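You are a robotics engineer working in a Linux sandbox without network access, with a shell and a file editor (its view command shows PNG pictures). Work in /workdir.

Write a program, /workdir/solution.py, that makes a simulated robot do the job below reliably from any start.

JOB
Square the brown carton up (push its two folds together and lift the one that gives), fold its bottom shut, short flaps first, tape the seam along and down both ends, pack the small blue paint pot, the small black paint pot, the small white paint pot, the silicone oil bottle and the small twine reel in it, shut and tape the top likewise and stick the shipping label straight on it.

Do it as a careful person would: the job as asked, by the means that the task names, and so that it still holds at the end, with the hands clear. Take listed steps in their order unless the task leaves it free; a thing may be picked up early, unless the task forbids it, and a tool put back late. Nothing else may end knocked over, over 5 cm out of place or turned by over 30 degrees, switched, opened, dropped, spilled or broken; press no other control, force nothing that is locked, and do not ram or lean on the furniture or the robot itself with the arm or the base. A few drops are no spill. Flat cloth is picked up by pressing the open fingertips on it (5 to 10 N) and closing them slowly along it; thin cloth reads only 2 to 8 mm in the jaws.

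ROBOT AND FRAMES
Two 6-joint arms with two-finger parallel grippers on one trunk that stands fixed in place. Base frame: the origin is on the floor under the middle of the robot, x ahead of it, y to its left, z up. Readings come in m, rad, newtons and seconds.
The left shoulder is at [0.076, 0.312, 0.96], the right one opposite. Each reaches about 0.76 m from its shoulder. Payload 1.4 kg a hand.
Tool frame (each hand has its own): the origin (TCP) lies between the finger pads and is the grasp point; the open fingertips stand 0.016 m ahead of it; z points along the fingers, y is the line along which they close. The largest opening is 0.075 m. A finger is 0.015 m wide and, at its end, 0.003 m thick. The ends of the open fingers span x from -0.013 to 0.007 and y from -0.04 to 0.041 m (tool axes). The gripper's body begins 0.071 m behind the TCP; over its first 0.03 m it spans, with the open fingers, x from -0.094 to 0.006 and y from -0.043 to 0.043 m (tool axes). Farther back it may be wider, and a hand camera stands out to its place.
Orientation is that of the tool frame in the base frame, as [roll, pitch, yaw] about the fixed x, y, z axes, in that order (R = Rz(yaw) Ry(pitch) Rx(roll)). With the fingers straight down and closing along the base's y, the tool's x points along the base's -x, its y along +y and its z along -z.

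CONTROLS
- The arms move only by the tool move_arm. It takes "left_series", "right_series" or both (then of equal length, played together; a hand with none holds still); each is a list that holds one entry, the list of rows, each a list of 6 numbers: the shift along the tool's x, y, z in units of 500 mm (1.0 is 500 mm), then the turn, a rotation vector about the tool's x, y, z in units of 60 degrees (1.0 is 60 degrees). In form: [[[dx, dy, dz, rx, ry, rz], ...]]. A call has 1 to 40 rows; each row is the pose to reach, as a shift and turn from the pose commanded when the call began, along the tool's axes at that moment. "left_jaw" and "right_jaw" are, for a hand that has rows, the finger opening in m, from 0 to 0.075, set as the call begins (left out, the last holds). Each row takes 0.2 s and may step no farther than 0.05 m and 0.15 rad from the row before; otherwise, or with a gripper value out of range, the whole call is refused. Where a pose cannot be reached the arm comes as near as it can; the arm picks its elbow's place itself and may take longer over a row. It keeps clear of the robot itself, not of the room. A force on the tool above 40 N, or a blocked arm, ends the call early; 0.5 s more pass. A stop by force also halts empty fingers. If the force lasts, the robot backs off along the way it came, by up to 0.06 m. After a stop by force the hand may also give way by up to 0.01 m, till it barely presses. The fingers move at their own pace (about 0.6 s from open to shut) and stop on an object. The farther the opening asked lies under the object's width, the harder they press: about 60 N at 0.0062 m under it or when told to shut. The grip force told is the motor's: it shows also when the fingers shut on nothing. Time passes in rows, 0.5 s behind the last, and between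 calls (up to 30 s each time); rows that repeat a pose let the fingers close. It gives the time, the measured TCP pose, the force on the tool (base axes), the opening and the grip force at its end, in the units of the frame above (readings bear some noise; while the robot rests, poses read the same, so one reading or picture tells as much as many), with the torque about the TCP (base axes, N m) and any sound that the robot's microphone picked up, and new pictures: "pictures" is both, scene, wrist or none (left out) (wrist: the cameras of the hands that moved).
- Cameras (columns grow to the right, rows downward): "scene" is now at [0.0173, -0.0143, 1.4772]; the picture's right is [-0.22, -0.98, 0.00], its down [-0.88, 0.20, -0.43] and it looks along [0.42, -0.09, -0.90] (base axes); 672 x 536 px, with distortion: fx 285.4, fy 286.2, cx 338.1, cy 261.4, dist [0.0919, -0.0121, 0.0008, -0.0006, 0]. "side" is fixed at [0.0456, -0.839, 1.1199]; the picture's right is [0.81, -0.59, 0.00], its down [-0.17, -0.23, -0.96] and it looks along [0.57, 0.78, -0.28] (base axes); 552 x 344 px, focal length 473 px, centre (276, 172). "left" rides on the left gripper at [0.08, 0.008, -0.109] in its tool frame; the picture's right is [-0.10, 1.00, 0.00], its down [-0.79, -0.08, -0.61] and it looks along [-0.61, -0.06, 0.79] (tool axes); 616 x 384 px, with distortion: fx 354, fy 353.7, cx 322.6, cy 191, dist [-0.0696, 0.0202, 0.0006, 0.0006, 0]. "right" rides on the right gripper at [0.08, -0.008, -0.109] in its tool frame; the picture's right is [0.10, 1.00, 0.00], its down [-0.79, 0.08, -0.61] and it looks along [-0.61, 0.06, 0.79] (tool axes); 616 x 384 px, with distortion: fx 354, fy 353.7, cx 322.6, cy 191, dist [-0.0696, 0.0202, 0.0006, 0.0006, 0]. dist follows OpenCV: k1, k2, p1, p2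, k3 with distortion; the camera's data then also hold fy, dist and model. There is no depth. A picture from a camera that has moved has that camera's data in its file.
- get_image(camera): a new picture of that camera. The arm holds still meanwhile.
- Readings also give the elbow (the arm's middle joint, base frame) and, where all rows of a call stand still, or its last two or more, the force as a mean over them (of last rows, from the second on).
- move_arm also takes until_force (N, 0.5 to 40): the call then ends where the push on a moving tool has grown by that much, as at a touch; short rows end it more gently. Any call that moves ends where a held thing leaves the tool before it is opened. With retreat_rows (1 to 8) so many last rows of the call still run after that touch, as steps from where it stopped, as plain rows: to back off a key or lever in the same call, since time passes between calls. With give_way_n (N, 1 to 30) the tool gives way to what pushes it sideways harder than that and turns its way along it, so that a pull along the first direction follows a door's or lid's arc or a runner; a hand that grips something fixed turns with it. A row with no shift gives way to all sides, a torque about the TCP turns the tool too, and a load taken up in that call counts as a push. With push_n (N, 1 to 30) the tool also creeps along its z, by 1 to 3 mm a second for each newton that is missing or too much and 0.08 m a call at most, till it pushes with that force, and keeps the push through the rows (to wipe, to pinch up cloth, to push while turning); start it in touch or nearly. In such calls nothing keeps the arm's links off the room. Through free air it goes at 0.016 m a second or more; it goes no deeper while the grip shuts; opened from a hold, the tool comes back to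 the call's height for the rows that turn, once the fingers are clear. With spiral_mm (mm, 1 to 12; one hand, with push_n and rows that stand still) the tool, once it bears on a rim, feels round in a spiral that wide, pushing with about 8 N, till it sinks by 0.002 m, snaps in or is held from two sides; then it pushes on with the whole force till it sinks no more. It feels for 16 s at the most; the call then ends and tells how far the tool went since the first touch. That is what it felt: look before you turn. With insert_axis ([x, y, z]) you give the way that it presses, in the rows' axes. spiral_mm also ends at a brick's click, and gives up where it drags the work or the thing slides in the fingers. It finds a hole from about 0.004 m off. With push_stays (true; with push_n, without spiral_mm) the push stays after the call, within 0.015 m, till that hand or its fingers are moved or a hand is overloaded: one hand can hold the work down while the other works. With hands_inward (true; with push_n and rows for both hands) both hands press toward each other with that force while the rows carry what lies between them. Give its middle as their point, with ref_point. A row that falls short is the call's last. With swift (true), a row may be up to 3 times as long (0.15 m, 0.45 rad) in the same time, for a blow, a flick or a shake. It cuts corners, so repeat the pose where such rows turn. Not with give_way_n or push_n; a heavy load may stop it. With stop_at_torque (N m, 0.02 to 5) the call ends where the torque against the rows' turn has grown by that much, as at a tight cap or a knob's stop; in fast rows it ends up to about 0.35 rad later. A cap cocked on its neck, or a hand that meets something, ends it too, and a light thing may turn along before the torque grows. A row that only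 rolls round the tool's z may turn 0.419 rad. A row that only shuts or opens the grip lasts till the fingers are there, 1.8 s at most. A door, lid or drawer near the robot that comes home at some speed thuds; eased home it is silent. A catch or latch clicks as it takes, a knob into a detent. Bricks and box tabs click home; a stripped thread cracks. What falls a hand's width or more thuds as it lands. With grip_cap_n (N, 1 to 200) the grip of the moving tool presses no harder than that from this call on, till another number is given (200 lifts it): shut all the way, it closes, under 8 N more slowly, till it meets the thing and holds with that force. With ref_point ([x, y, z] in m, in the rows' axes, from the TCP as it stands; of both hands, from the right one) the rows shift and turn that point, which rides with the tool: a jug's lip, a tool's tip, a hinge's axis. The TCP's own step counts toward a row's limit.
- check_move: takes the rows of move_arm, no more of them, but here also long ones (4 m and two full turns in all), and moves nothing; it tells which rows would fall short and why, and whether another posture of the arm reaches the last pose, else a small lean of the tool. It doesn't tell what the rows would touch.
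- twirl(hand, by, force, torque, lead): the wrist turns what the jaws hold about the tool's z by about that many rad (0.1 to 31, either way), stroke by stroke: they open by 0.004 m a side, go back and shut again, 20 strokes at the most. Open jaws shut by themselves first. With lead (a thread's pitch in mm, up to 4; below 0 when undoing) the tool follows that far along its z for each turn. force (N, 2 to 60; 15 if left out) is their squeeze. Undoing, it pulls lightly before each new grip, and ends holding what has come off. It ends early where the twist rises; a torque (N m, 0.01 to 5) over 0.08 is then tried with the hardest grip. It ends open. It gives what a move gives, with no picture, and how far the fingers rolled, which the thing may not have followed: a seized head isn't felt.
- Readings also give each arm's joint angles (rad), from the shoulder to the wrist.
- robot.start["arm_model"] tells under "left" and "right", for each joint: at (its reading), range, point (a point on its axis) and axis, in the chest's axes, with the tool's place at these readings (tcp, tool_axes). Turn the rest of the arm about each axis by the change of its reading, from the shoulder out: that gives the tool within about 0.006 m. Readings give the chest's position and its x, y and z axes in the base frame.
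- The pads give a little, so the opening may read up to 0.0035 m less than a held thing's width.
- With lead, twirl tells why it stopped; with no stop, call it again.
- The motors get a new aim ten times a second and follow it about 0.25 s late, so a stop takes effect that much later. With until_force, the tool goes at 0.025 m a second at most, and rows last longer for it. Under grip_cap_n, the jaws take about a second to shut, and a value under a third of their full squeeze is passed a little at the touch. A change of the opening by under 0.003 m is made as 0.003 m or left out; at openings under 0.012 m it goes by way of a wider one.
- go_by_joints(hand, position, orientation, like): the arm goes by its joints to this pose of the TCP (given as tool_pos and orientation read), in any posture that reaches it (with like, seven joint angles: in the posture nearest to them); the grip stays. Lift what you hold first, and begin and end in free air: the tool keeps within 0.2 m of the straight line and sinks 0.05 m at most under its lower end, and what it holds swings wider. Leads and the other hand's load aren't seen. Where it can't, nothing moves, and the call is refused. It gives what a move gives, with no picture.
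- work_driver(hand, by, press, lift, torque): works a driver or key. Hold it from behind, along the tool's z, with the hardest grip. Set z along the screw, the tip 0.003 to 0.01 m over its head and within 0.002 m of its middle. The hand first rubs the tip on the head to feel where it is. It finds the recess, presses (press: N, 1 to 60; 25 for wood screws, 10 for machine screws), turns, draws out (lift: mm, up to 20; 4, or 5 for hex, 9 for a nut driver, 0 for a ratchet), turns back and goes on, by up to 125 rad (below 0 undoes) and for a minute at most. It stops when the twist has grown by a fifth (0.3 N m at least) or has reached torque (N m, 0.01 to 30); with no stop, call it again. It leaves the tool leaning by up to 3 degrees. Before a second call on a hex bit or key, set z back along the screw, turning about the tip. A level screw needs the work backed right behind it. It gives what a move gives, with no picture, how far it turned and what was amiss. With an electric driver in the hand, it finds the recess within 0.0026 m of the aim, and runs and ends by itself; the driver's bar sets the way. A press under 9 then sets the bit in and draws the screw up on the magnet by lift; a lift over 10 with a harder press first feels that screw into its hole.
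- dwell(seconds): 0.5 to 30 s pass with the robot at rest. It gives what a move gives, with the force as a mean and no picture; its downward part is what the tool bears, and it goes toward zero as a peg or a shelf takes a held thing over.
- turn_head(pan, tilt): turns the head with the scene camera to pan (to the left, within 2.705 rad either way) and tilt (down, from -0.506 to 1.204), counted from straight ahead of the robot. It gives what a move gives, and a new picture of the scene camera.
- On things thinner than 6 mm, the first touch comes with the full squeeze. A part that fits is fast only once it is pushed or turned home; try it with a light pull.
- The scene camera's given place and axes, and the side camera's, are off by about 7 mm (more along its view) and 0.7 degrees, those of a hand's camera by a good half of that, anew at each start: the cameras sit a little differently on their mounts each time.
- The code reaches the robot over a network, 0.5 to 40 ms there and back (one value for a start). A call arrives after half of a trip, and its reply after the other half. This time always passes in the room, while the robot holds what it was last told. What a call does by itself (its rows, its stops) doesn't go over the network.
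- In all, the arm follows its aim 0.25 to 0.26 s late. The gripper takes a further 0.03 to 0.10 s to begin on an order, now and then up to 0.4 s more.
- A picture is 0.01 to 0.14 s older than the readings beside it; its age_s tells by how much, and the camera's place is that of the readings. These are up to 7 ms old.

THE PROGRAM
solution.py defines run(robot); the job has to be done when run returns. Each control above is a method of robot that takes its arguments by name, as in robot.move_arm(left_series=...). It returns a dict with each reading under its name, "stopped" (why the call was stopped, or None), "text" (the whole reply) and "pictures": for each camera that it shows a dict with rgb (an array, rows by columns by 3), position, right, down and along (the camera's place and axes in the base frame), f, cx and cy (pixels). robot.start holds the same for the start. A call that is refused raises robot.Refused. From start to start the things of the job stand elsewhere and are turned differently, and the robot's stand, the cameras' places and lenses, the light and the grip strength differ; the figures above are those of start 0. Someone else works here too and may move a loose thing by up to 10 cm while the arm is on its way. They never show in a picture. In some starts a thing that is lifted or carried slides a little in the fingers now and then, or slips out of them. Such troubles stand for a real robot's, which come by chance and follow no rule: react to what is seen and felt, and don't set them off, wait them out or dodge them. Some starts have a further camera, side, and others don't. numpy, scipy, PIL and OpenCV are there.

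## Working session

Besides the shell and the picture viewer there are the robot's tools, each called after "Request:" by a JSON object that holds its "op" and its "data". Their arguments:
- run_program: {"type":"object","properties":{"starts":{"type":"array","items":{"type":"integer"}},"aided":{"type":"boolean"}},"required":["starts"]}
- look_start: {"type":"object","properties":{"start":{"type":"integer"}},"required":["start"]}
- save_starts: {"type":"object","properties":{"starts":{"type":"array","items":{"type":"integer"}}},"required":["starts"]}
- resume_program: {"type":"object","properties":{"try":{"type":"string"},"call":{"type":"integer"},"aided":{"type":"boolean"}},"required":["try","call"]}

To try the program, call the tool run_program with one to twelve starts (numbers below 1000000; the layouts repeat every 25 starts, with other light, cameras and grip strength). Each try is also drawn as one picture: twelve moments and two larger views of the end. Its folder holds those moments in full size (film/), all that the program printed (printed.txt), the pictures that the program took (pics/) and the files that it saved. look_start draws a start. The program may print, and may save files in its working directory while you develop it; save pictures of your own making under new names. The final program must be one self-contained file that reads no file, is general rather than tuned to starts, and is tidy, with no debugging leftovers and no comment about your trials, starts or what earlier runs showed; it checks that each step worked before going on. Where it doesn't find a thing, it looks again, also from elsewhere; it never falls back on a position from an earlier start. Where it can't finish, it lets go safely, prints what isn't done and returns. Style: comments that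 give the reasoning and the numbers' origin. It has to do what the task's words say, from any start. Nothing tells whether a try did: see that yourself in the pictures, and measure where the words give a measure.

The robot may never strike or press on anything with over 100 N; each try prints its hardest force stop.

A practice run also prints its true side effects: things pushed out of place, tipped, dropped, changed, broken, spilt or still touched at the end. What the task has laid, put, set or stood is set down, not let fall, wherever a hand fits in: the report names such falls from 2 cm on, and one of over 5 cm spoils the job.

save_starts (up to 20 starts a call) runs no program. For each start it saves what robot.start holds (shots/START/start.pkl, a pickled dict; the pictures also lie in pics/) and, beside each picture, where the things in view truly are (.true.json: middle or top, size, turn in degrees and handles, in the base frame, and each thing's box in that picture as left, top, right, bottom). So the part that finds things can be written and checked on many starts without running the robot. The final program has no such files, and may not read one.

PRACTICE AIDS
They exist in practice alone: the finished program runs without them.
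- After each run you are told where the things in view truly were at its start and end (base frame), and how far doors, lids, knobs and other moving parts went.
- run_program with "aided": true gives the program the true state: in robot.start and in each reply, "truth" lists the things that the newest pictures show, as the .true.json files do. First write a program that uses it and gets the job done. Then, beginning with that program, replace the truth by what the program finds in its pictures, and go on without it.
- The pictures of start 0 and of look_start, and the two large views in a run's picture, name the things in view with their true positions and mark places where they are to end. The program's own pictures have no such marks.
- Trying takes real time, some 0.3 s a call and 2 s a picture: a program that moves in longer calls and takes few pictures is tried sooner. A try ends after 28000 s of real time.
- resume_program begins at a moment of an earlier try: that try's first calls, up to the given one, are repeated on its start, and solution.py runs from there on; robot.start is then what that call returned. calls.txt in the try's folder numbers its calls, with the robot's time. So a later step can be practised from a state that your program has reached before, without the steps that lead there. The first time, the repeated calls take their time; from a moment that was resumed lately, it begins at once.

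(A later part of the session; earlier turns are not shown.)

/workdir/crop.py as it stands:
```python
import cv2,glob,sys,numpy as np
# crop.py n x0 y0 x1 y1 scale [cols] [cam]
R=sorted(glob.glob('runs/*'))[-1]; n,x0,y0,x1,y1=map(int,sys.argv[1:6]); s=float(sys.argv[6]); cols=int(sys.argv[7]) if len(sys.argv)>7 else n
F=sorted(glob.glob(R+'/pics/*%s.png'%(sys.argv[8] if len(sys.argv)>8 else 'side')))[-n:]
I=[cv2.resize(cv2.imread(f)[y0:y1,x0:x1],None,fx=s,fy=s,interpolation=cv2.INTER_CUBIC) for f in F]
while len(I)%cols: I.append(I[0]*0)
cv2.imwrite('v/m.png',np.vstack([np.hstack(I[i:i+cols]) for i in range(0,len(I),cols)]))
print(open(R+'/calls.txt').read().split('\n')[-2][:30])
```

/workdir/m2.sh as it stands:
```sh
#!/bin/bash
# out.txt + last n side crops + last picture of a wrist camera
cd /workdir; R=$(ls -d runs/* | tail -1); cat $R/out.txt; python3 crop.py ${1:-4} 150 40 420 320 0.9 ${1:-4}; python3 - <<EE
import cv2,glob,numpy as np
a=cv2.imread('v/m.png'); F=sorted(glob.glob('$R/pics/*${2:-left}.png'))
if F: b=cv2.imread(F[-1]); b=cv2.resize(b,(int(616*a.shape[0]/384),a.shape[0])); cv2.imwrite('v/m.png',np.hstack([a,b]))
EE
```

Request:
{"op": "resume_program", "data": {"try": "runs/059_start15", "call": 820, "aided": true}}

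```text
start 15: the program crashed; ended at 844 s after 38 calls; force stops 0; side effects: none; picture: runs/065_start15/film.png
truly, at the start (base frame, m): brown carton middle [0.475, -0.122, 0.742], turned -90.0 degrees; small blue paint pot middle [0.383, 0.095, 0.776], turned 95.0 degrees; brown carton inside top [0.43, -0.122, 0.821], turned -90.0 degrees; small black paint pot middle [0.366, 0.171, 0.776], turned 103.0 degrees; small white paint pot middle [0.349, 0.247, 0.776], turned 111.0 degrees; silicone oil bottle middle [0.454, 0.144, 0.783], turned 103.0 degrees; small twine reel middle [0.434, 0.232, 0.772], turned -77.0 degrees; shipping label middle [0.589, 0.14, 0.815], turned -90.0 degrees; brown carton left bottom flap middle [0.389, -0.094, 0.748], turned to 0.0 degrees (shut 90.0, open 0.0); brown carton front bottom flap middle [0.385, -0.122, 0.742], turned to 0.0 degrees (shut 90.0, open 0.0); brown carton left wall middle [0.475, -0.094, 0.748], turned to 2.0 degrees (shut 90.0, open 0.0); brown carton back bottom flap middle [0.385, -0.277, 0.751], turned to 0.0 degrees (shut 90.0, open 0.0); brown carton right bottom flap middle [0.389, -0.305, 0.744], turned to -0.0 degrees (shut 90.0, open 0.0); brown carton back wall middle [0.475, -0.277, 0.751], turned to 178.0 degrees (shut 90.0, open 0.0); brown carton right wall middle [0.475, -0.305, 0.744], turned to 2.0 degrees (shut 90.0, open 0.0); brown carton left top flap middle [0.561, -0.094, 0.748], turned to 0.0 degrees (shut 90.0, open 0.0)
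truly, at the end (base frame, m): brown carton middle [0.453, -0.271, 0.792], turned 173.0 degrees; brown carton inside top [0.462, -0.192, 0.748], turned 173.0 degrees; shipping label middle [0.589, 0.14, 0.815], turned -90.0 degrees; brown carton back wall middle [0.465, -0.112, 0.793], turned to 92.5 degrees (shut 90.0, open 0.0); brown carton back top flap middle [0.46, -0.152, 0.843], turned to 90.0 degrees (shut 90.0, open 0.0); red tape gun middle [0.43, -0.568, 0.769], turned 19.0 degrees; brown carton back bottom flap middle [0.46, -0.152, 0.742], turned to 89.9 degrees (shut 90.0, open 0.0); brown carton right top flap middle [0.392, -0.182, 0.839], turned to 89.7 degrees (shut 90.0, open 0.0); brown carton left top flap middle [0.527, -0.201, 0.831], turned to 101.8 degrees (shut 90.0, open 0.0); brown carton left bottom flap middle [0.526, -0.201, 0.746], turned to 89.7 degrees (shut 90.0, open 0.0); brown carton left wall middle [0.565, -0.204, 0.792], turned to 87.5 degrees (shut 90.0, open 0.0); brown carton right wall middle [0.353, -0.179, 0.792], turned to 87.5 degrees (shut 90.0, open 0.0); brown carton front top flap middle [0.458, -0.232, 0.843], turned to 90.0 degrees (shut 90.0, open 0.0); brown carton front bottom flap middle [0.458, -0.232, 0.742], turned to 89.9 degrees (shut 90.0, open 0.0); label feeder middle [0.615, 0.14, 0.777], turned -90.0 degrees; order board middle [0.407, 0.18, 0.743], turned 102.0 degrees
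truly, parts that move: brown carton left bottom flap turns from 90 (shut) to 0 (open) degrees: 0 at the start, 0 to 89.7 on the way, 89.7 at the end; brown carton front bottom flap turns from 90 (shut) to 0 (open) degrees: 0 at the start, 0 to 89.9 on the way, 89.9 at the end; brown carton left wall turns from 90 (shut) to 0 (open) degrees: 2 at the start, 2 to 87.5 on the way, 87.5 at the end; brown carton back bottom flap turns from 90 (shut) to 0 (open) degrees: 0 at the start, 0 to 89.9 on the way, 89.9 at the end; brown carton right bottom flap turns from 90 (shut) to 0 (open) degrees: -0 at the start, -0 to -0 on the way, -0 at the end; brown carton back wall turns from 90 (shut) to 0 (open) degrees: 178 at the start, 92.5 to 178 on the way, 92.5 at the end; brown carton right wall turns from 90 (shut) to 0 (open) degrees: 2 at the start, 2 to 87.5 on the way, 87.5 at the end; brown carton left top flap turns from 90 (shut) to 0 (open) degrees: 0 at the start, 0 to 102.5 on the way, 101.8 at the end
Traceback (most recent call last):
  File "solution.py", line 9, in run
    half_strip(b,H,end,T([0.347,-0.615,0.769],Rz(23)),boxes[:1])
    ~~~~~~~~~~^^^^^^^^^^^^^^^^^^^^^^^^^^^^^^^^^^^^^^^^^^^^^^^^^^
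  File "/workdir/pack.py", line 49, in half_strip
    travel(b,L,moved(M,UP*0.03),boxes,jaw=0.045,margin=0.015); servo(b,L,[moved(M,UP*0.01),M]); b.line(L,pressed(L,b.pose(L),-UP*8,HEEL),v=0.01); b.show(L)
    ~~~~~~^^^^^^^^^^^^^^^^^^^^^^^^^^^^^^^^^^^^^^^^^^^^^^^^^^^
  File "/workdir/plan.py", line 51, in travel
    assert m>-0.01,('unreachable',h,q1,m)
           ^^^^^^^
AssertionError: ('unreachable', 'left', array([1.097, 1.275, 0.24 , 1.478, 2.202, 1.322]), np.float64(-0.46638412808894913))
```

```bash
cd /workdir && ./m2.sh 6 none; python3 - <<'E'
import cv2,glob,numpy as np
R=sorted(glob.glob('/workdir/runs/*'))[-1]; a=cv2.imread('/workdir/v/m.png'); F=sorted(glob.glob(R+'/pics/*left.png'))
if F:
    b=np.hstack([cv2.imread(f)[:250,100:520] for f in F]); b=cv2.resize(b,(a.shape[1],int(b.shape[0]*a.shape[1]/b.shape[1]))); cv2.imwrite('/workdir/v/m.png',np.vstack([a,b]))
E
```

```text
restored from /workdir/runs/059_start15/log.pkl
  twist 6 0 [np.float64(0.18), np.float64(0.12)]
[16] t818.3  left p [ 0.55  -0.144  0.823] err [11.   8.  12.4] [-0.1 -1.7  2.4] F [-0.7, 1.8, 0.5] o 0.0 27.5 
[16] t818.3  right p [ 0.356 -0.29   0.828] err [-4.4 -6.2 -0.7] [-1.2  1.2 -0.6] F [-0.8, -1.5, 1.3] o 0.0 39.1 
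   C [ 0.425 -0.21   0.839] 87 bb=89.9 fb=89.9 lb=89.7 bt=90.0 ft=90.1 lt=101.9 rt=89.8 lw=87.5 rw=87.5
  twist -3 1 [np.float64(0.23), np.float64(0.15)]
  SHORT left row 16 (row 16: the arm would meet the robot's body; short by 0.016 m and 0.052 rad)
  SHORT left row 1 (row 1: the arm would meet the robot's body; short by 0.013 m and 0.035 rad)
  SHORT left row 1 (row 1: the arm would meet the robot's body; short by 0.014 m and 0.052 rad)
  STOP stopped in row 3 (left hand): the arm was blocked (hand on something outside); the commanded po
[30] t839.2  left p [ 0.493 -0.121  0.87 ] err [ 14.  -40.1  80.7] [-10.6 -10.3  -4.4] F [-3.4, 1.0, 11.0] o 0.0 27.6 
[30] t839.2  right p [ 0.417 -0.352  0.829] err [-0.9  0.5 -2.1] [0.  0.5 0.5] F [1.5, -0.3, 0.3] o 0.0 39.0 
   C [ 0.459 -0.192  0.839] 84 bb=89.9 fb=89.9 lb=89.7 bt=90.0 ft=90.0 lt=101.8 rt=89.7 lw=87.5 rw=87.5
   C [ 0.459 -0.192  0.839] 84 bb=89.9 fb=89.9 lb=89.7 bt=90.0 ft=90.0 lt=101.8 rt=89.7 lw=87.5 rw=87.5
858 843.5 s move_arm
```

View /workdir/v/m.png

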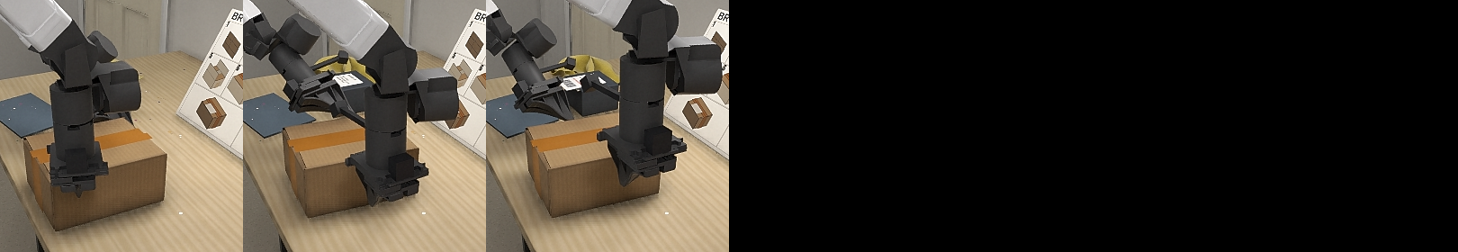

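```bash
cd /workdir; ls; wc -l *.py | tail -50; cat lib.py geo.py
```

```text
__pycache__
body.pkl
crop.py
dry.py
e_fold.py
e_hand.py
e_stand.py
fita.py
fitb.py
fitf.py
fold.py
g.npy
geo.py
kin.py
lib.py
ln.pkl
logs.py
m2.sh
mont.py
o.sh
pack.py
pics
plan.py
runs
s1.py
s10.py
s11.py
s12.py
s13.py
s14.py
s15.py
s16.py
s17.py
s18.py
s19.py
s2.py
s20.py
s21.py
s22.py
s23.py
s3.py
s4.py
s5.py
s6.py
s7.py
s8.py
s9.py
shots
solution.py
start0
stiff.py
t1.py
tape.py
top.py
tr.py
turn.py
v
vis.py
    8 crop.py
   26 dry.py
   23 e_fold.py
   19 e_hand.py
   23 e_stand.py
   15 fita.py
   28 fitb.py
   20 fitf.py
   87 fold.py
   58 geo.py
   61 kin.py
  120 lib.py
    7 logs.py
   17 mont.py
   58 pack.py
  135 plan.py
   22 s1.py
    6 s10.py
   39 s11.py
   21 s12.py
   32 s13.py
   12 s14.py
   11 s15.py
   21 s16.py
   15 s17.py
   30 s18.py
   25 s19.py
   24 s2.py
    8 s20.py
    8 s21.py
   11 s22.py
   17 s23.py
   24 s3.py
   27 s4.py
   10 s5.py
   12 s6.py
   33 s7.py
   21 s8.py
   21 s9.py
    9 solution.py
   14 stiff.py
    7 t1.py
  130 tape.py
    9 top.py
   13 tr.py
   22 turn.py
   28 vis.py
 1387 total
import numpy as np, time, os, cv2, json, pickle
from kin import *
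np.set_printoptions(precision=3,suppress=True,linewidth=200)
HANDS=('left','right')
def reading(r,h): return T(r[h+'_tool_pos'],Rot.from_euler('xyz',r[h+'_orientation']).as_matrix())
def gap(A,B):
    return np.linalg.norm(A[:3,3]-B[:3,3]),np.linalg.norm(Rot.from_matrix(A[:3,:3].T@B[:3,:3]).as_rotvec())
def blend(A,B,u):
    rv=Rot.from_matrix(A[:3,:3].T@B[:3,:3]).as_rotvec()
    return T(A[:3,3]*(1-u)+B[:3,3]*u,A[:3,:3]@Rot.from_rotvec(rv*u).as_matrix())
def moved(M,d):
    M=M.copy(); M[:3,3]+=d; return M
class Bot:
    def __init__(s,robot):
        s.robot=robot; s.r=robot.start; s.truth={}; s.pics={}; s.n=0; s.shorts=0
        s.note(s.r)
        s.cmd={h:reading(s.r,h) for h in HANDS}
    def note(s,r):
        if 'left_tool_pos' in r: s.r=r
        for t in r.get('truth') or []: s.truth[t['name']]=t
        s.pics.update(r.get('pictures') or {})
        return r
    def pose(s,h): return reading(s.r,h)
    def force(s,h): return np.array(s.r[h+'_ft_force'])
    def look(s,cam):
        s.note(s.robot.get_image(camera=cam)); return s.pics[cam]
    def head(s,pan,tilt):
        s.note(s.robot.turn_head(pan=pan,tilt=tilt)); return s.pics['scene']
    def play(s,paths,jaws=None,**kw):
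        """paths: hand -> list of row poses"""
        n=max(len(p) for p in paths.values())
        paths={h:list(p)+[p[-1]]*(n-len(p)) for h,p in paths.items()}
        pics=kw.pop('pictures',None)
        for i in range(0,n,40):
            a=dict(kw)
            if pics and i+40>=n: a['pictures']=pics
            for h,p in paths.items():
                I=inv(s.cmd[h]); rows=[]
                for M in p[i:i+40]:
                    D=I@M; rows.append([float(x) for x in np.r_[D[:3,3]/0.5,Rot.from_matrix(D[:3,:3]).as_rotvec()/(np.pi/3)]])
                a[h+'_series']=[rows]
                if jaws and h in jaws and i==0: a[h+'_jaw']=float(jaws[h])
            r=s.note(s.robot.move_arm(**a)); s.n+=1
            for h,p in paths.items():
                short=[k for k in r if k.startswith(h+' hand')]
                if short:
                    print('  SHORT',h,r[short[0]]); s.shorts+=1
                    if s.shorts>4: raise RuntimeError('short')
                s.cmd[h]=s.pose(h) if (r['stopped'] or short) else p[i:i+40][-1]
            with open('log.pkl','ab') as f: pickle.dump(dict(n=s.n,cmd={h:s.cmd[h].copy() for h in HANDS},r={k:v for k,v in r.items() if k!='pictures'},moved=list(paths)),f)
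            if r['stopped']: print('  STOP',r['stopped'][:95]); break
        return r
    def steps(s,ways,v=0.04,w=0.12):
        """ways: hand -> way points (equal number); rows played together"""
        out={h:[] for h in ways}; last={h:s.cmd[h] for h in ways}
        for k in range(len(next(iter(ways.values())))):
            n=max(int(np.ceil(max(g[0]/v,g[1]/w,1e-6))) for g in (gap(last[h],ways[h][k]) for h in ways))
            for h in ways:
                out[h]+=[blend(last[h],ways[h][k],(i+1)/n) for i in range(n)]; last[h]=ways[h][k]
        return out
    def line(s,h,*way,v=0.04,w=0.12,jaw=None,hold=0,**kw):
        p=s.steps({h:way},v,w); p[h]+=[p[h][-1]]*hold
        return s.play(p,None if jaw is None else {h:jaw},**kw)
    def both(s,L,R,v=0.04,w=0.12,jaws=None,**kw):
        return s.play(s.steps({'left':L,'right':R},v,w),jaws,**kw)
    def jpath(s,h,*way,v=0.045,w=0.14):
        out=[]; q0=np.clip(ik(h,s.cmd[h])[0],LO,HI); last=s.cmd[h]
        for M in way:
            q1,m=ik(h,M)
            if m<0: print('  UNREACHABLE',h,M[:3,3],q1,m)
            q1=np.clip(q1,LO+0.005,HI-0.005)
            fine=[fk(h,q0+(q1-q0)*u) for u in np.linspace(0,1,200)]
            for a,b in zip(fine,fine[1:]):
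                d,t=gap(last,b)
                if d>v or t>w: out.append(a); last=a
            out.append(fine[-1]); last=fine[-1]; q0=q1
        return out
    def swing(s,h,*way,jaw=None,**kw):
        return s.play({h:s.jpath(h,*way)},None if jaw is None else {h:jaw},**kw)
    def grip(s,h,jaw,rows=3,**kw): return s.play({h:[s.cmd[h]]*rows},{h:jaw},**kw)
    def show(s,h,tag=''):
        M=s.pose(h); C=s.cmd[h]
        print(f"[{s.n}] t{s.r['time']} {tag} {h} p",M[:3,3],'err',np.round((M[:3,3]-C[:3,3])*1000,1),np.round(np.degrees(Rot.from_matrix(M[:3,:3]@C[:3,:3].T).as_rotvec()),1),'F',s.r[h+'_ft_force'],'o',s.r[h+'_opening'],s.r[h+'_finger_force'],s.r.get('sound',''))
CAM={'left':([0.08,0.008,-0.109],[-0.10,1,0],[-0.61,-0.06,0.79]),'right':([0.08,-0.008,-0.109],[0.10,1,0],[-0.61,0.06,0.79])}
def cam_in_tool(h):
    p,r,a=CAM[h]; return T(p,axes(a,r))
def view_pose(h,eye,target,row=-0.25):
    """tool poses that put the hand camera at eye looking at target: the one with the best margin"""
    best=None
    for a in range(0,360,10):
        R=axes(np.subtract(target,eye),[0.01,1,0.02])@Rz(a)@Rx(np.degrees(row))
        M=T(eye,R)@inv(cam_in_tool(h)); q,m=ik(h,M)
        low=min(app(M,p)[2] for p in ([0,0.04,0.016],[0,-0.04,0.016],[-0.094,0.05,-0.07],[-0.094,-0.05,-0.07],[0.1,0,-0.11]))
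        sc=min(m,0.15)+min(low,0.86)
        if m>0 and (best is None or sc>best[0]): best=(sc,M,low)
    return best

def carton(b,cam='scene'):
    if cam: b.truth={}; b.look(cam)
    t=b.truth; c=t.get('brown carton',{})
    print('   carton',c.get('centre'),c.get('yaw'),c.get('tilt'),' '.join(f"{''.join(w[0] for w in n.split()[2:])}={v['now']}" for n,v in sorted(t.items(),key=lambda x:x[0].split()[::-1]) if 'now' in v))
def settle(b,h,M,n=1,**kw):
    for i in range(n):
        q=ik(h,b.cmd[h])[0]+ik(h,M)[0]-ik(h,b.pose(h))[0]
        b.line(h,fk(h,np.clip(q,LO+0.005,HI-0.005)),**kw)
def gun_truth(b,cam='scene'):
    b.truth.pop('red tape gun',0); b.look(cam); t=b.truth.get('red tape gun'); print('   gun',t and (t['centre'],t['handles'],t['yaw'],t['tilt']))
    if t: 
        d=np.subtract(t['centre'],t['handles'][0]); yaw=t['yaw']
        if d@(Rz(yaw)@[1,0,0])<0: yaw+=180
        return T(t['handles'][0],Rz(yaw))
def restore(b):
    import glob, logs
    t=b.r['time']
    if t==0: return
    for f in sorted(glob.glob('/workdir/runs/*/log.pkl'))[::-1]:
        L=[e for e in logs.read(f) if e['r']['time']<=t+0.01]
        if L and all(np.allclose(L[-1]['r'][h+'_tool_pos'],b.r[h+'_tool_pos'],atol=0.0015) for h in HANDS):
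            b.cmd=L[-1]['cmd']; print('restored from',f); return
    print('NOT RESTORED')
from kin import *
TABLE=0.74
# height over the TCP, farthest -x, thickness
FINGER=np.array([(-0.016,-0.012,0.003),(0,-0.022,0.007),(0.02,-0.038,0.012),(0.04,-0.058,0.018),(0.05,-0.075,0.023),(0.058,-0.097,0.028),(0.071,-0.097,0.028)])
def hand_points(o):
    P=[]
    for h in (-0.016,-0.008,0,0.01,0.02,0.03,0.04,0.05,0.058,0.071):
        x0=np.interp(h,FINGER[:,0],FINGER[:,1]); t=np.interp(h,FINGER[:,0],FINGER[:,2])
        for x in np.linspace(x0,0.006,2+int(-x0/0.025)):
            for y in (o/2,o/2+t): P+=[(x,y,-h),(x,-y,-h)]
    for x in (-0.088,-0.057,-0.025,0.006):
        for y in (-0.043,0,0.043): P+=[(x,y,-0.073),(x,y,-0.087)]
    for h in (0.105,0.125,0.145):
        for a in np.arange(8)*np.pi/4: P.append((-0.044+0.03*np.cos(a),0.03*np.sin(a),-h))
    P+=[(-0.095,y,-0.108) for y in (-0.015,0.015)]+[(x,0,-0.112) for x in (0.01,0.035,0.06)]
    P+=[(0.086+dx,dy,-0.117+dz) for dx,dz in ((0.017,0),(-0.017,0),(0,0.017),(0,-0.017)) for dy in (-0.02,0.02)]
    return np.array(P)
def arm_balls(h,q):
    sh,el,w5,w6,M=links(h,q); l=unit(w6-w5); t=np.cross(UP,unit((w5-sh)*[1,1,0]+1e-9)); x5=np.cross(t,l)
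    B=[(w6,0.036),(w6-0.05*x5,0.036),(w5,0.045),(w5-0.04*x5+0.03*l,0.035)]+[(el+(w5-el)*u,0.05) for u in (0,0.25,0.5,0.75)]+[(sh+(el-sh)*u,0.055) for u in (0.33,0.66)]
    return np.array([b[0] for b in B]),np.array([b[1] for b in B])
def box(M,size): return (inv(M),np.asarray(size,float)/2)
def distance(P,boxes):
    d=np.full(len(P),9.)
    for I,half in boxes:
        e=np.abs(app(I,P))-half; d=np.minimum(d,np.linalg.norm(np.maximum(e,0),axis=1)+np.minimum(e.max(1),0))
    return d
def clearance(h,M,o,boxes,skip=0.0,q=None):
    P=hand_points(o); P=P[P[:,2]<=0.0161-skip]
    if q is None: q=ik(h,M)[0]
    C,r=arm_balls(h,q)
    return min(distance(app(M,P),boxes).min(),(distance(C,boxes)-r).min())
def aim(head,tilt,roll=0):
    """tool z leans by tilt from straight down toward the compass heading head; roll 0: camera underneath"""
    return Rz(head)@Ry(-tilt)@DOWN@Rz(roll)
KP=np.array([80,80,80,10,10,10.])
def pressed(h,M,F,at=(0,0,0)):
    q=ik(h,M)[0]; F=np.asarray(F,float)
    return fk(h,q+jac(h,q).T@np.r_[F,np.cross(M[:3,:3]@np.asarray(at,float),F)]/KP)
ROLLER=np.array([0.234,-0.032,0]); GUN_COM=np.array([0.115,0.012,0]); GUN_W=3.7
def gun_grip(beta,rev,gx=0.03,gz=-0.002):
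    z=np.array([np.sin(np.radians(beta)),0,-np.cos(np.radians(beta))])
    return T([gx,0,gz],axes(z,[1 if rev else -1,0,0.0]))
def gun_at(c,u,al):
    a=np.radians(al); x=-UP*np.cos(a)-u*np.sin(a); y=-u*np.cos(a)+UP*np.sin(a)
    R=np.c_[x,y,np.cross(x,y)]; return T(c-R@ROLLER,R)
def loaded(h,M,g): return pressed(h,M,[0,0,GUN_W],app(inv(g),GUN_COM))
HL,HW,HH,FLAP=0.1055,0.078,0.0505,0.076
def carton_boxes(C,top=0,bottom=0):
    """carton frame: x along the seam's normal (width), y along the seam, z from bottom to top; walls and straight flaps as thin plates"""
    z0=-HH-(FLAP if bottom==0 else 0); z1=HH+(FLAP if top==0 else 0); m=(z0+z1)/2; hgt=z1-z0
    return [box(C@T([s*HW,0,m]),[0.003,2*HL,hgt]) for s in (1,-1)]+[box(C@T([0,s*HL,m]),[2*HW,0.003,hgt]) for s in (1,-1)]
TABLE_BOX=box(T([0.7,0,0.64]),[0.8,1.6,0.2])
def flap_grip(end,normal,s,gamma,flip,depth=0.018):
    n=np.array(normal,float); a=np.array([0,0,-end*1.]); t=np.cross(n,a)
    p=n*(HL if normal[1] else HW)+t*s-a*(HH+FLAP-depth)
    z=a*np.cos(np.radians(gamma))+t*np.sin(np.radians(gamma))
    return T(p,np.c_[np.cross(n*flip,z),n*flip,z])
```

```bash
cd /workdir; cat plan.py kin.py
```

```text
from geo import *
from scipy.sparse.csgraph import dijkstra
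from scipy.spatial.distance import cdist
def chain(h,Q):
    Q=np.atleast_2d(Q); s=SIDE[h]; az=s*Q[:,0]
    e=np.c_[np.cos(az),np.sin(az),0*az]; t=np.cross(UP,e)
    d=lambda a:np.cos(a)[:,None]*e+np.sin(a)[:,None]*UP
    sh=np.array([0.06,-0.3*s,SH_Z])+R0*e
    a=np.pi/2-Q[:,1]; el=sh+L1*d(a); w5=el+L2*d(a-Q[:,2]+BEND); l=d(a-Q[:,2]-Q[:,3]); w6=w5+L3*l; x5=np.cross(t,l)
    R=np.stack([x5,t,l],2)@Rot.from_euler('XZ',s*np.c_[Q[:,4]-np.pi/2,Q[:,5]]).as_matrix()
    balls=[w6,w6-0.05*x5,w5,w5-0.04*x5+0.03*l]+[el+(w5-el)*u for u in (0,0.25,0.5,0.75)]+[sh+(el-sh)*u for u in (0.33,0.66)]
    return w6+R@TCP,R,np.stack(balls,1)
ARM_R=np.array([0.036,0.036,0.045,0.035,0.05,0.05,0.05,0.05,0.055,0.055])
HAND_BALLS=np.array([[-0.005,0,-0.01,0.03],[-0.04,0,-0.07,0.06],[-0.044,0,-0.12,0.045],[0.03,0,-0.112,0.025],[0.086,0,-0.117,0.03]])
def body(h,Q,o,load=None):
    p,R,B=chain(h,Q); P=np.c_[hand_points(o),np.zeros(len(hand_points(o)))]
    if load is not None: P=np.r_[P,load]
    return np.concatenate([p[:,None]+P[:,:3]@R.transpose(0,2,1),B],1),np.r_[P[:,3],ARM_R]
def balls_of(h,q,load=None):
    p,R,B=chain(h,q); H=HAND_BALLS if load is None else np.r_[HAND_BALLS,load]
    return np.r_[np.c_[p[0]+H[:,:3]@R[0].T,H[:,3]],np.c_[B[0],ARM_R]]
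def room(h,Q,o,boxes,balls=None,load=None):
    P,r=body(h,Q,o,load); F=P.reshape(-1,3); d=distance(F,boxes)
    if balls is not None: d=np.minimum(d,(cdist(F,balls[:,:3])-balls[:,3]).min(1))
    own=distance(F,TRUNK).reshape(P.shape[:2])[:,:-5]-r[:-5]+0.003
    return np.minimum((d.reshape(P.shape[:2])-r).min(1),own.min(1))
REACH=np.array([0.45,0.4,0.35,0.25,0.2,0.12])
rng=np.random.default_rng(0)
def route(h,q0,q1,clear,margin=0.03):
    ends=np.array([q0,q1]); c=np.minimum(clear(ends),margin)-0.002
    def free(Q): return clear(Q)>=np.minimum(margin,(c+0.15*cdist(Q*REACH,ends*REACH)).min(1))
    def edge(a,b): return free(np.linspace(a,b,2+int(np.linalg.norm((a-b)*REACH)/0.012))).all()
    if edge(q0,q1): return [q1]
    for spread in (0.08,0.14,0.2):
        Q=ends[0]+rng.uniform(-0.2,1.2,(300,1)).clip(0,1)*(q1-q0)+rng.normal(size=(300,6))*rng.uniform(0.2,1,(300,1))*spread/REACH.clip(0.3)
        Q=Q.clip(LO+0.05,HI-0.05); Q[:,2]=Q[:,2].clip(0.6); Q=np.r_[ends,Q[free(Q)][:120]]
        W=cdist(Q*REACH,Q*REACH)**1.3; good=set()
        for _ in range(400):
            cost,before=dijkstra(W,indices=1,return_predecessors=True)
            if np.isinf(cost[0]): break
            way=[0]
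            while way[-1]!=1: way.append(before[way[-1]])
            for i,j in zip(way,way[1:]):
                if (i,j) not in good and not edge(Q[i],Q[j]): W[i,j]=W[j,i]=0; break
                good.add((i,j))
            else: return list(Q[way[1:]])
TRUNK=[box(T([0,0,0.5]),[0.316,0.75,0.73]),box(T([0,0,0.945]),[0.18,0.82,0.15]),box(T([0,0,1.25]),[0.14,0.16,0.6])]
def other(h): return 'left' if h=='right' else 'right'
def travel(b,h,M,boxes,jaw=None,load=None,margin=0.03,**kw):
    o=max(b.r[h+'_opening'],jaw or 0); q1,m=ik(h,M)
    assert m>-0.01,('unreachable',h,q1,m)
    q0=ik(h,b.cmd[h])[0].clip(LO,HI); B=balls_of(other(h),ik(other(h),b.pose(other(h)))[0])
    way=route(h,q0,q1.clip(LO,HI),lambda Q:room(h,Q,o,boxes+[TABLE_BOX],B,load),margin)
    assert way,'no route'
    return b.swing(h,*[fk(h,q) for q in way],jaw=jaw,**kw)
def solid(C): return box(C,[2*HW,2*HL,2*(HH+FLAP)])
ITEMS15=[box(T([0.39,0.17,0.78]),[0.17,0.21,0.085]),box(T([0.6,0.14,0.78]),[0.14,0.14,0.08]),box(T([0.47,-0.70,0.77]),[0.35,0.2,0.06])]

def dense(o):
    P=[]
    for h in np.arange(-0.016,0.072,0.004):
        x0=np.interp(h,FINGER[:,0],FINGER[:,1]); t=np.interp(h,FINGER[:,0],FINGER[:,2])
        for x in np.linspace(x0,0.006,2+int(-x0/0.005)):
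            for y in (o/2,o/2+t): P+=[(x,y,-h),(x,-y,-h)]
    P+=[(x,y,z) for x in np.arange(-0.09,0.007,0.006) for y in np.arange(-0.043,0.044,0.006) for z in (-0.073,-0.087)]
    return np.r_[P,hand_points(o)]
def ctruth(b,end='bottom',say=True):
    """frame on the table under the standing carton: y toward the end that is on the left"""
    b.truth={}; b.look('scene'); t=b.truth; P={}
    for n in ('left','right','front','back'):
        v=t.get(f'brown carton {n} {end} flap')
        if v: P[n]=np.array(v['pivot'])
    ang={n.split()[2][0]+n.split()[3][0]:v['now'] for n,v in t.items() if 'now' in v and ('wall' not in n or 'left' in n or 'right' in n)}
    if 'left' in P and 'right' in P: c=(P['left']+P['right'])/2; u=P['left']-P['right']
    elif 'front' in P and 'back' in P: c=(P['front']+P['back'])/2; u=np.cross(UP,P['back']-P['front'])
    else: print('   no carton',list(P),ang); return None
    if 'front' in P: u=np.array(t[f'brown carton front {end} flap']['axis'])
    if u[1]<0: u=-u
    yaw=np.degrees(np.arctan2(-u[0],u[1]))
    if say: print('   C',c,round(yaw),' '.join(f'{k}={v}' for k,v in sorted(ang.items(),key=lambda x:x[0][::-1]) if abs(v)>1))
    return T([c[0],c[1],TABLE],Rz(yaw))
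def tipat(p,R): return T(p,R)@T([0.003,0,-0.016])
def choose(h,options,boxes=(),o=0.0,say=True):
    """options: (name, list of poses); the one with the best joint margin and room"""
    best=None
    for name,Ms in options:
        qm=[ik(h,M) for M in Ms]; m=min(x[1] for x in qm)
        if m<0 and best: continue
        c=room(h,np.array([x[0] for x in qm]),o,list(boxes)+[TABLE_BOX]).min() if m>0 else 0
        sc=min(m,0.25)+10*min(c,0.015)-name[0]
        if best is None or sc>best[0]: best=(sc,name,Ms,m,c)
    if say: print('   chose',h,np.round(best[1][1:],3),round(best[3],2),round(best[4],3))
    return best[1][1:]
def stand_box(C,top=0.253): return box(C@T([0,0,top/2]),[0.16,0.215,top])
import itertools
SIDES={'left':(np.array([0,1.,0]),HL,HW),'right':(np.array([0,-1.,0]),HL,HW),'far':(np.array([1.,0,0]),HW,HL),'near':(np.array([-1.,0,0]),HW,HL)}
def hinge(C,H,side,a):
    """frame on the flap: origin mid hinge, z along the flap, x its outer normal"""
    n,d,_=SIDES[side]; return C@T(n*d+UP*H,axes(UP,n)@Ry(-a))
def plates(C,H,ang):
    out=[]
    for side,(n,d,half) in SIDES.items():
        out.append(box(hinge(C,H,side,0)@T([0,0,-H/2]),[0.004,2*half,H]))
        if side in ang: out.append(box(hinge(C,H,side,ang[side])@T([0,0,FLAP/2]),[0.004,2*half,FLAP]))
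    return out
def on_flap(C,H,side,a,R,rot,s=0,gap=0.003): return tipat(app(hinge(C,H,side,a),[gap,s,R]),rot)
DENSE=dense(0.0); DENSE=DENSE[DENSE[:,2]<-0.005][::3]
def pick(h,poses,obst,heads,tilts,rolls,say=True,pref=lambda hd,t,r:0,pts=DENSE):
    """poses(R)->list of poses, obst: list of boxes for each"""
    res=[]
    for hd,t,r in itertools.product(heads,tilts,rolls):
        Ms=poses(aim(hd,t,r)); m=min(ik(h,M)[1] for M in (Ms[0],Ms[-1]))
        if m<0.05: continue
        c=min(distance(app(M,pts),B).min() for M,B in zip(Ms,obst))
        res.append((min(m,0.2)+20*min(c,0.012)-pref(hd,t,r),hd,t,r,round(m,2),round(c,3)))
    res.sort(key=lambda x:-x[0])
    if say: print('   pick',h,*[tuple(float(v) for v in x[1:]) for x in res[:3]])
    return aim(*res[0][1:4])
def servo(b,h,Ms,cap=14,gain=1.0,v=0.02,log=None,**kw):
    """lead the measured pose along Ms; the command runs ahead by what the soft joints lose, by at most cap N"""
    for M in Ms:
        q=ik(h,M)[0]; qc=ik(h,b.cmd[h])[0]; qm=ik(h,b.pose(h))[0]
        d=(qc-qm)*gain; F=np.linalg.lstsq(jac(h,q)[:3].T/KP[:,None],d,rcond=None)[0]
        d*=min(1,cap/max(np.linalg.norm(F),1e-6))
        b.line(h,fk(h,np.clip(q+d,LO+0.005,HI-0.005)),v=v,**kw); kw.pop('jaw',0)
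    e=(b.pose(h)[:3,3]-M[:3,3])*1000
    print(f"   {h[0]} off",e.round(0),'F',b.r[h+'_ft_force'])
SLOPE=np.array([-0.032,0,-0.012]); TOE=np.array([-0.011,0,0.016]); FLAT=np.array([0.006,0,-0.012]); HEEL=np.array([0.006,0,0.016])
def rim(C,H,side,a,R,at=SLOPE,toe=TOE,s=0,up=0):
    Hn=hinge(C,H,side,a); M=T(app(Hn,[0,s,0.078]),R)@T(-at); p=app(inv(Hn),app(M,toe))
    if p[0]<0.002: M=T(app(Hn,[0.002,p[1],p[2]+np.clip((0.002-p[0]),0,0.06-p[2])]),R)@T(-toe)
    return moved(M,UP*up)
def face(C,H,side,a,R,at,r=0.06,s=0,gap=0.002): return T(app(hinge(C,H,side,a),[gap,s,r]),R)@T(-np.array(at))
def moved(M,d):
    M=M.copy(); M[:3,3]+=d; return M
import numpy as np
from scipy.spatial.transform import Rotation as Rot
SIDE={'left':-1,'right':1}
SH_Z=0.96; R0=0.02; L1=0.264; L2=0.25224; BEND=0.2402; L3=0.074
TCP=np.array([0.044,0,0.166])
LO=np.array([-2.583,-1.536,0.035,-1.536,0.035,-2.059]); HI=np.array([3.019,2.059,3.054,1.536,3.107,2.059])
UP=np.array([0,0,1.])
def unit(v):
    v=np.asarray(v,float); return v/np.linalg.norm(v)
def rot(axis,deg): return Rot.from_rotvec(unit(axis)*np.radians(deg)).as_matrix()
def Rx(d): return rot([1,0,0],d)
def Ry(d): return rot([0,1,0],d)
def Rz(d): return rot([0,0,1],d)
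def T(p=(0,0,0),R=None):
    M=np.eye(4); M[:3,3]=p
    if R is not None: M[:3,:3]=R
    return M
def inv(M): return T(-M[:3,:3].T@M[:3,3],M[:3,:3].T)
def app(M,p): return np.asarray(p,float)@M[:3,:3].T+M[:3,3]
def axes(z,x):
    z=unit(z); x=np.asarray(x,float); x=unit(x-z*(x@z)); return np.c_[x,np.cross(z,x),z]
DOWN=np.diag([-1.,1,-1])
def links(h,q):
    s=SIDE[h]; az=s*q[0]; e=np.array([np.cos(az),np.sin(az),0]); t=np.array([-e[1],e[0],0])
    d=lambda a:np.cos(a)*e+np.sin(a)*UP
    sh=np.array([0.06,-0.3*s,SH_Z])+R0*e
    a=np.pi/2-q[1]; el=sh+L1*d(a); w5=el+L2*d(a-q[2]+BEND); l=d(a-q[2]-q[3]); w6=w5+L3*l
    R=np.c_[np.cross(t,l),t,l]@Rx(np.degrees(s*(q[4]-np.pi/2)))@Rz(np.degrees(s*q[5]))
    return sh,el,w5,w6,T(w6+R@TCP,R)
def fk(h,q): return links(h,q)[4]
def ik(h,M):
    """joints and the smallest margin to a limit (rad; below 0: out of reach)"""
    s=SIDE[h]; R=M[:3,:3]; w6=M[:3,3]-R@TCP-[0.06,-0.3*s,SH_Z]
    az=np.arctan2(w6[1],w6[0]); e=np.array([np.cos(az),np.sin(az),0]); t=np.array([-e[1],e[0],0])
    z=R[:,2]; ph=np.arctan2(z[2],z@e)
    if ph>np.pi/2: ph-=2*np.pi
    l=np.cos(ph)*e+np.sin(ph)*UP
    r=w6@e-R0-L3*np.cos(ph); zz=w6[2]-L3*np.sin(ph); d=np.hypot(r,zz)
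    c=(d*d-L1*L1-L2*L2)/(2*L1*L2); b=np.arccos(np.clip(c,-1,1))
    a=np.arctan2(zz,r)+np.arctan2(L2*np.sin(b),L1+L2*np.cos(b))
    N=np.c_[np.cross(t,l),t,l].T@R
    q=np.array([s*az,np.pi/2-a,b+BEND,a-b-BEND-ph,np.pi/2+s*np.arctan2(-N[1,2],N[2,2]),s*np.arctan2(-N[0,1],N[0,0])])
    m=min((q-LO).min(),(HI-q).min(),(L1+L2-0.005-d)*10)
    return q,m
def jac(h,q):
    M=fk(h,q); J=np.zeros((6,6))
    for i in range(6):
        d=np.zeros(6); d[i]=1e-5; N=fk(h,q+d)
        J[:3,i]=(N[:3,3]-M[:3,3])/1e-5; J[3:,i]=Rot.from_matrix(N[:3,:3]@M[:3,:3].T).as_rotvec()/1e-5
    return J
def iks(h,Ms):
    Ms=np.asarray(Ms); s=SIDE[h]; R=Ms[...,:3,:3]; w6=Ms[...,:3,3]-R@TCP-[0.06,-0.3*s,SH_Z]
    az=np.arctan2(w6[...,1],w6[...,0]); e=np.stack([np.cos(az),np.sin(az),0*az],-1); t=np.cross(UP,e)
    z=R[...,2]; ph=np.arctan2(z[...,2],(z*e).sum(-1)); ph=np.where(ph>np.pi/2,ph-2*np.pi,ph)
    l=np.cos(ph)[...,None]*e+np.sin(ph)[...,None]*UP
    r=(w6*e).sum(-1)-R0-L3*np.cos(ph); zz=w6[...,2]-L3*np.sin(ph); d=np.hypot(r,zz)
    b=np.arccos(np.clip((d*d-L1*L1-L2*L2)/(2*L1*L2),-1,1))
    a=np.arctan2(zz,r)+np.arctan2(L2*np.sin(b),L1+L2*np.cos(b))
    N=np.stack([np.cross(t,l),t,l],-2)@R
    q=np.stack([s*az,np.pi/2-a,b+BEND,a-b-BEND-ph,np.pi/2+s*np.arctan2(-N[...,1,2],N[...,2,2]),s*np.arctan2(-N[...,0,1],N[...,0,0])],-1)
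    return q,np.minimum(np.minimum(q-LO,HI-q).min(-1),(L1+L2-0.005-d)*10)
```

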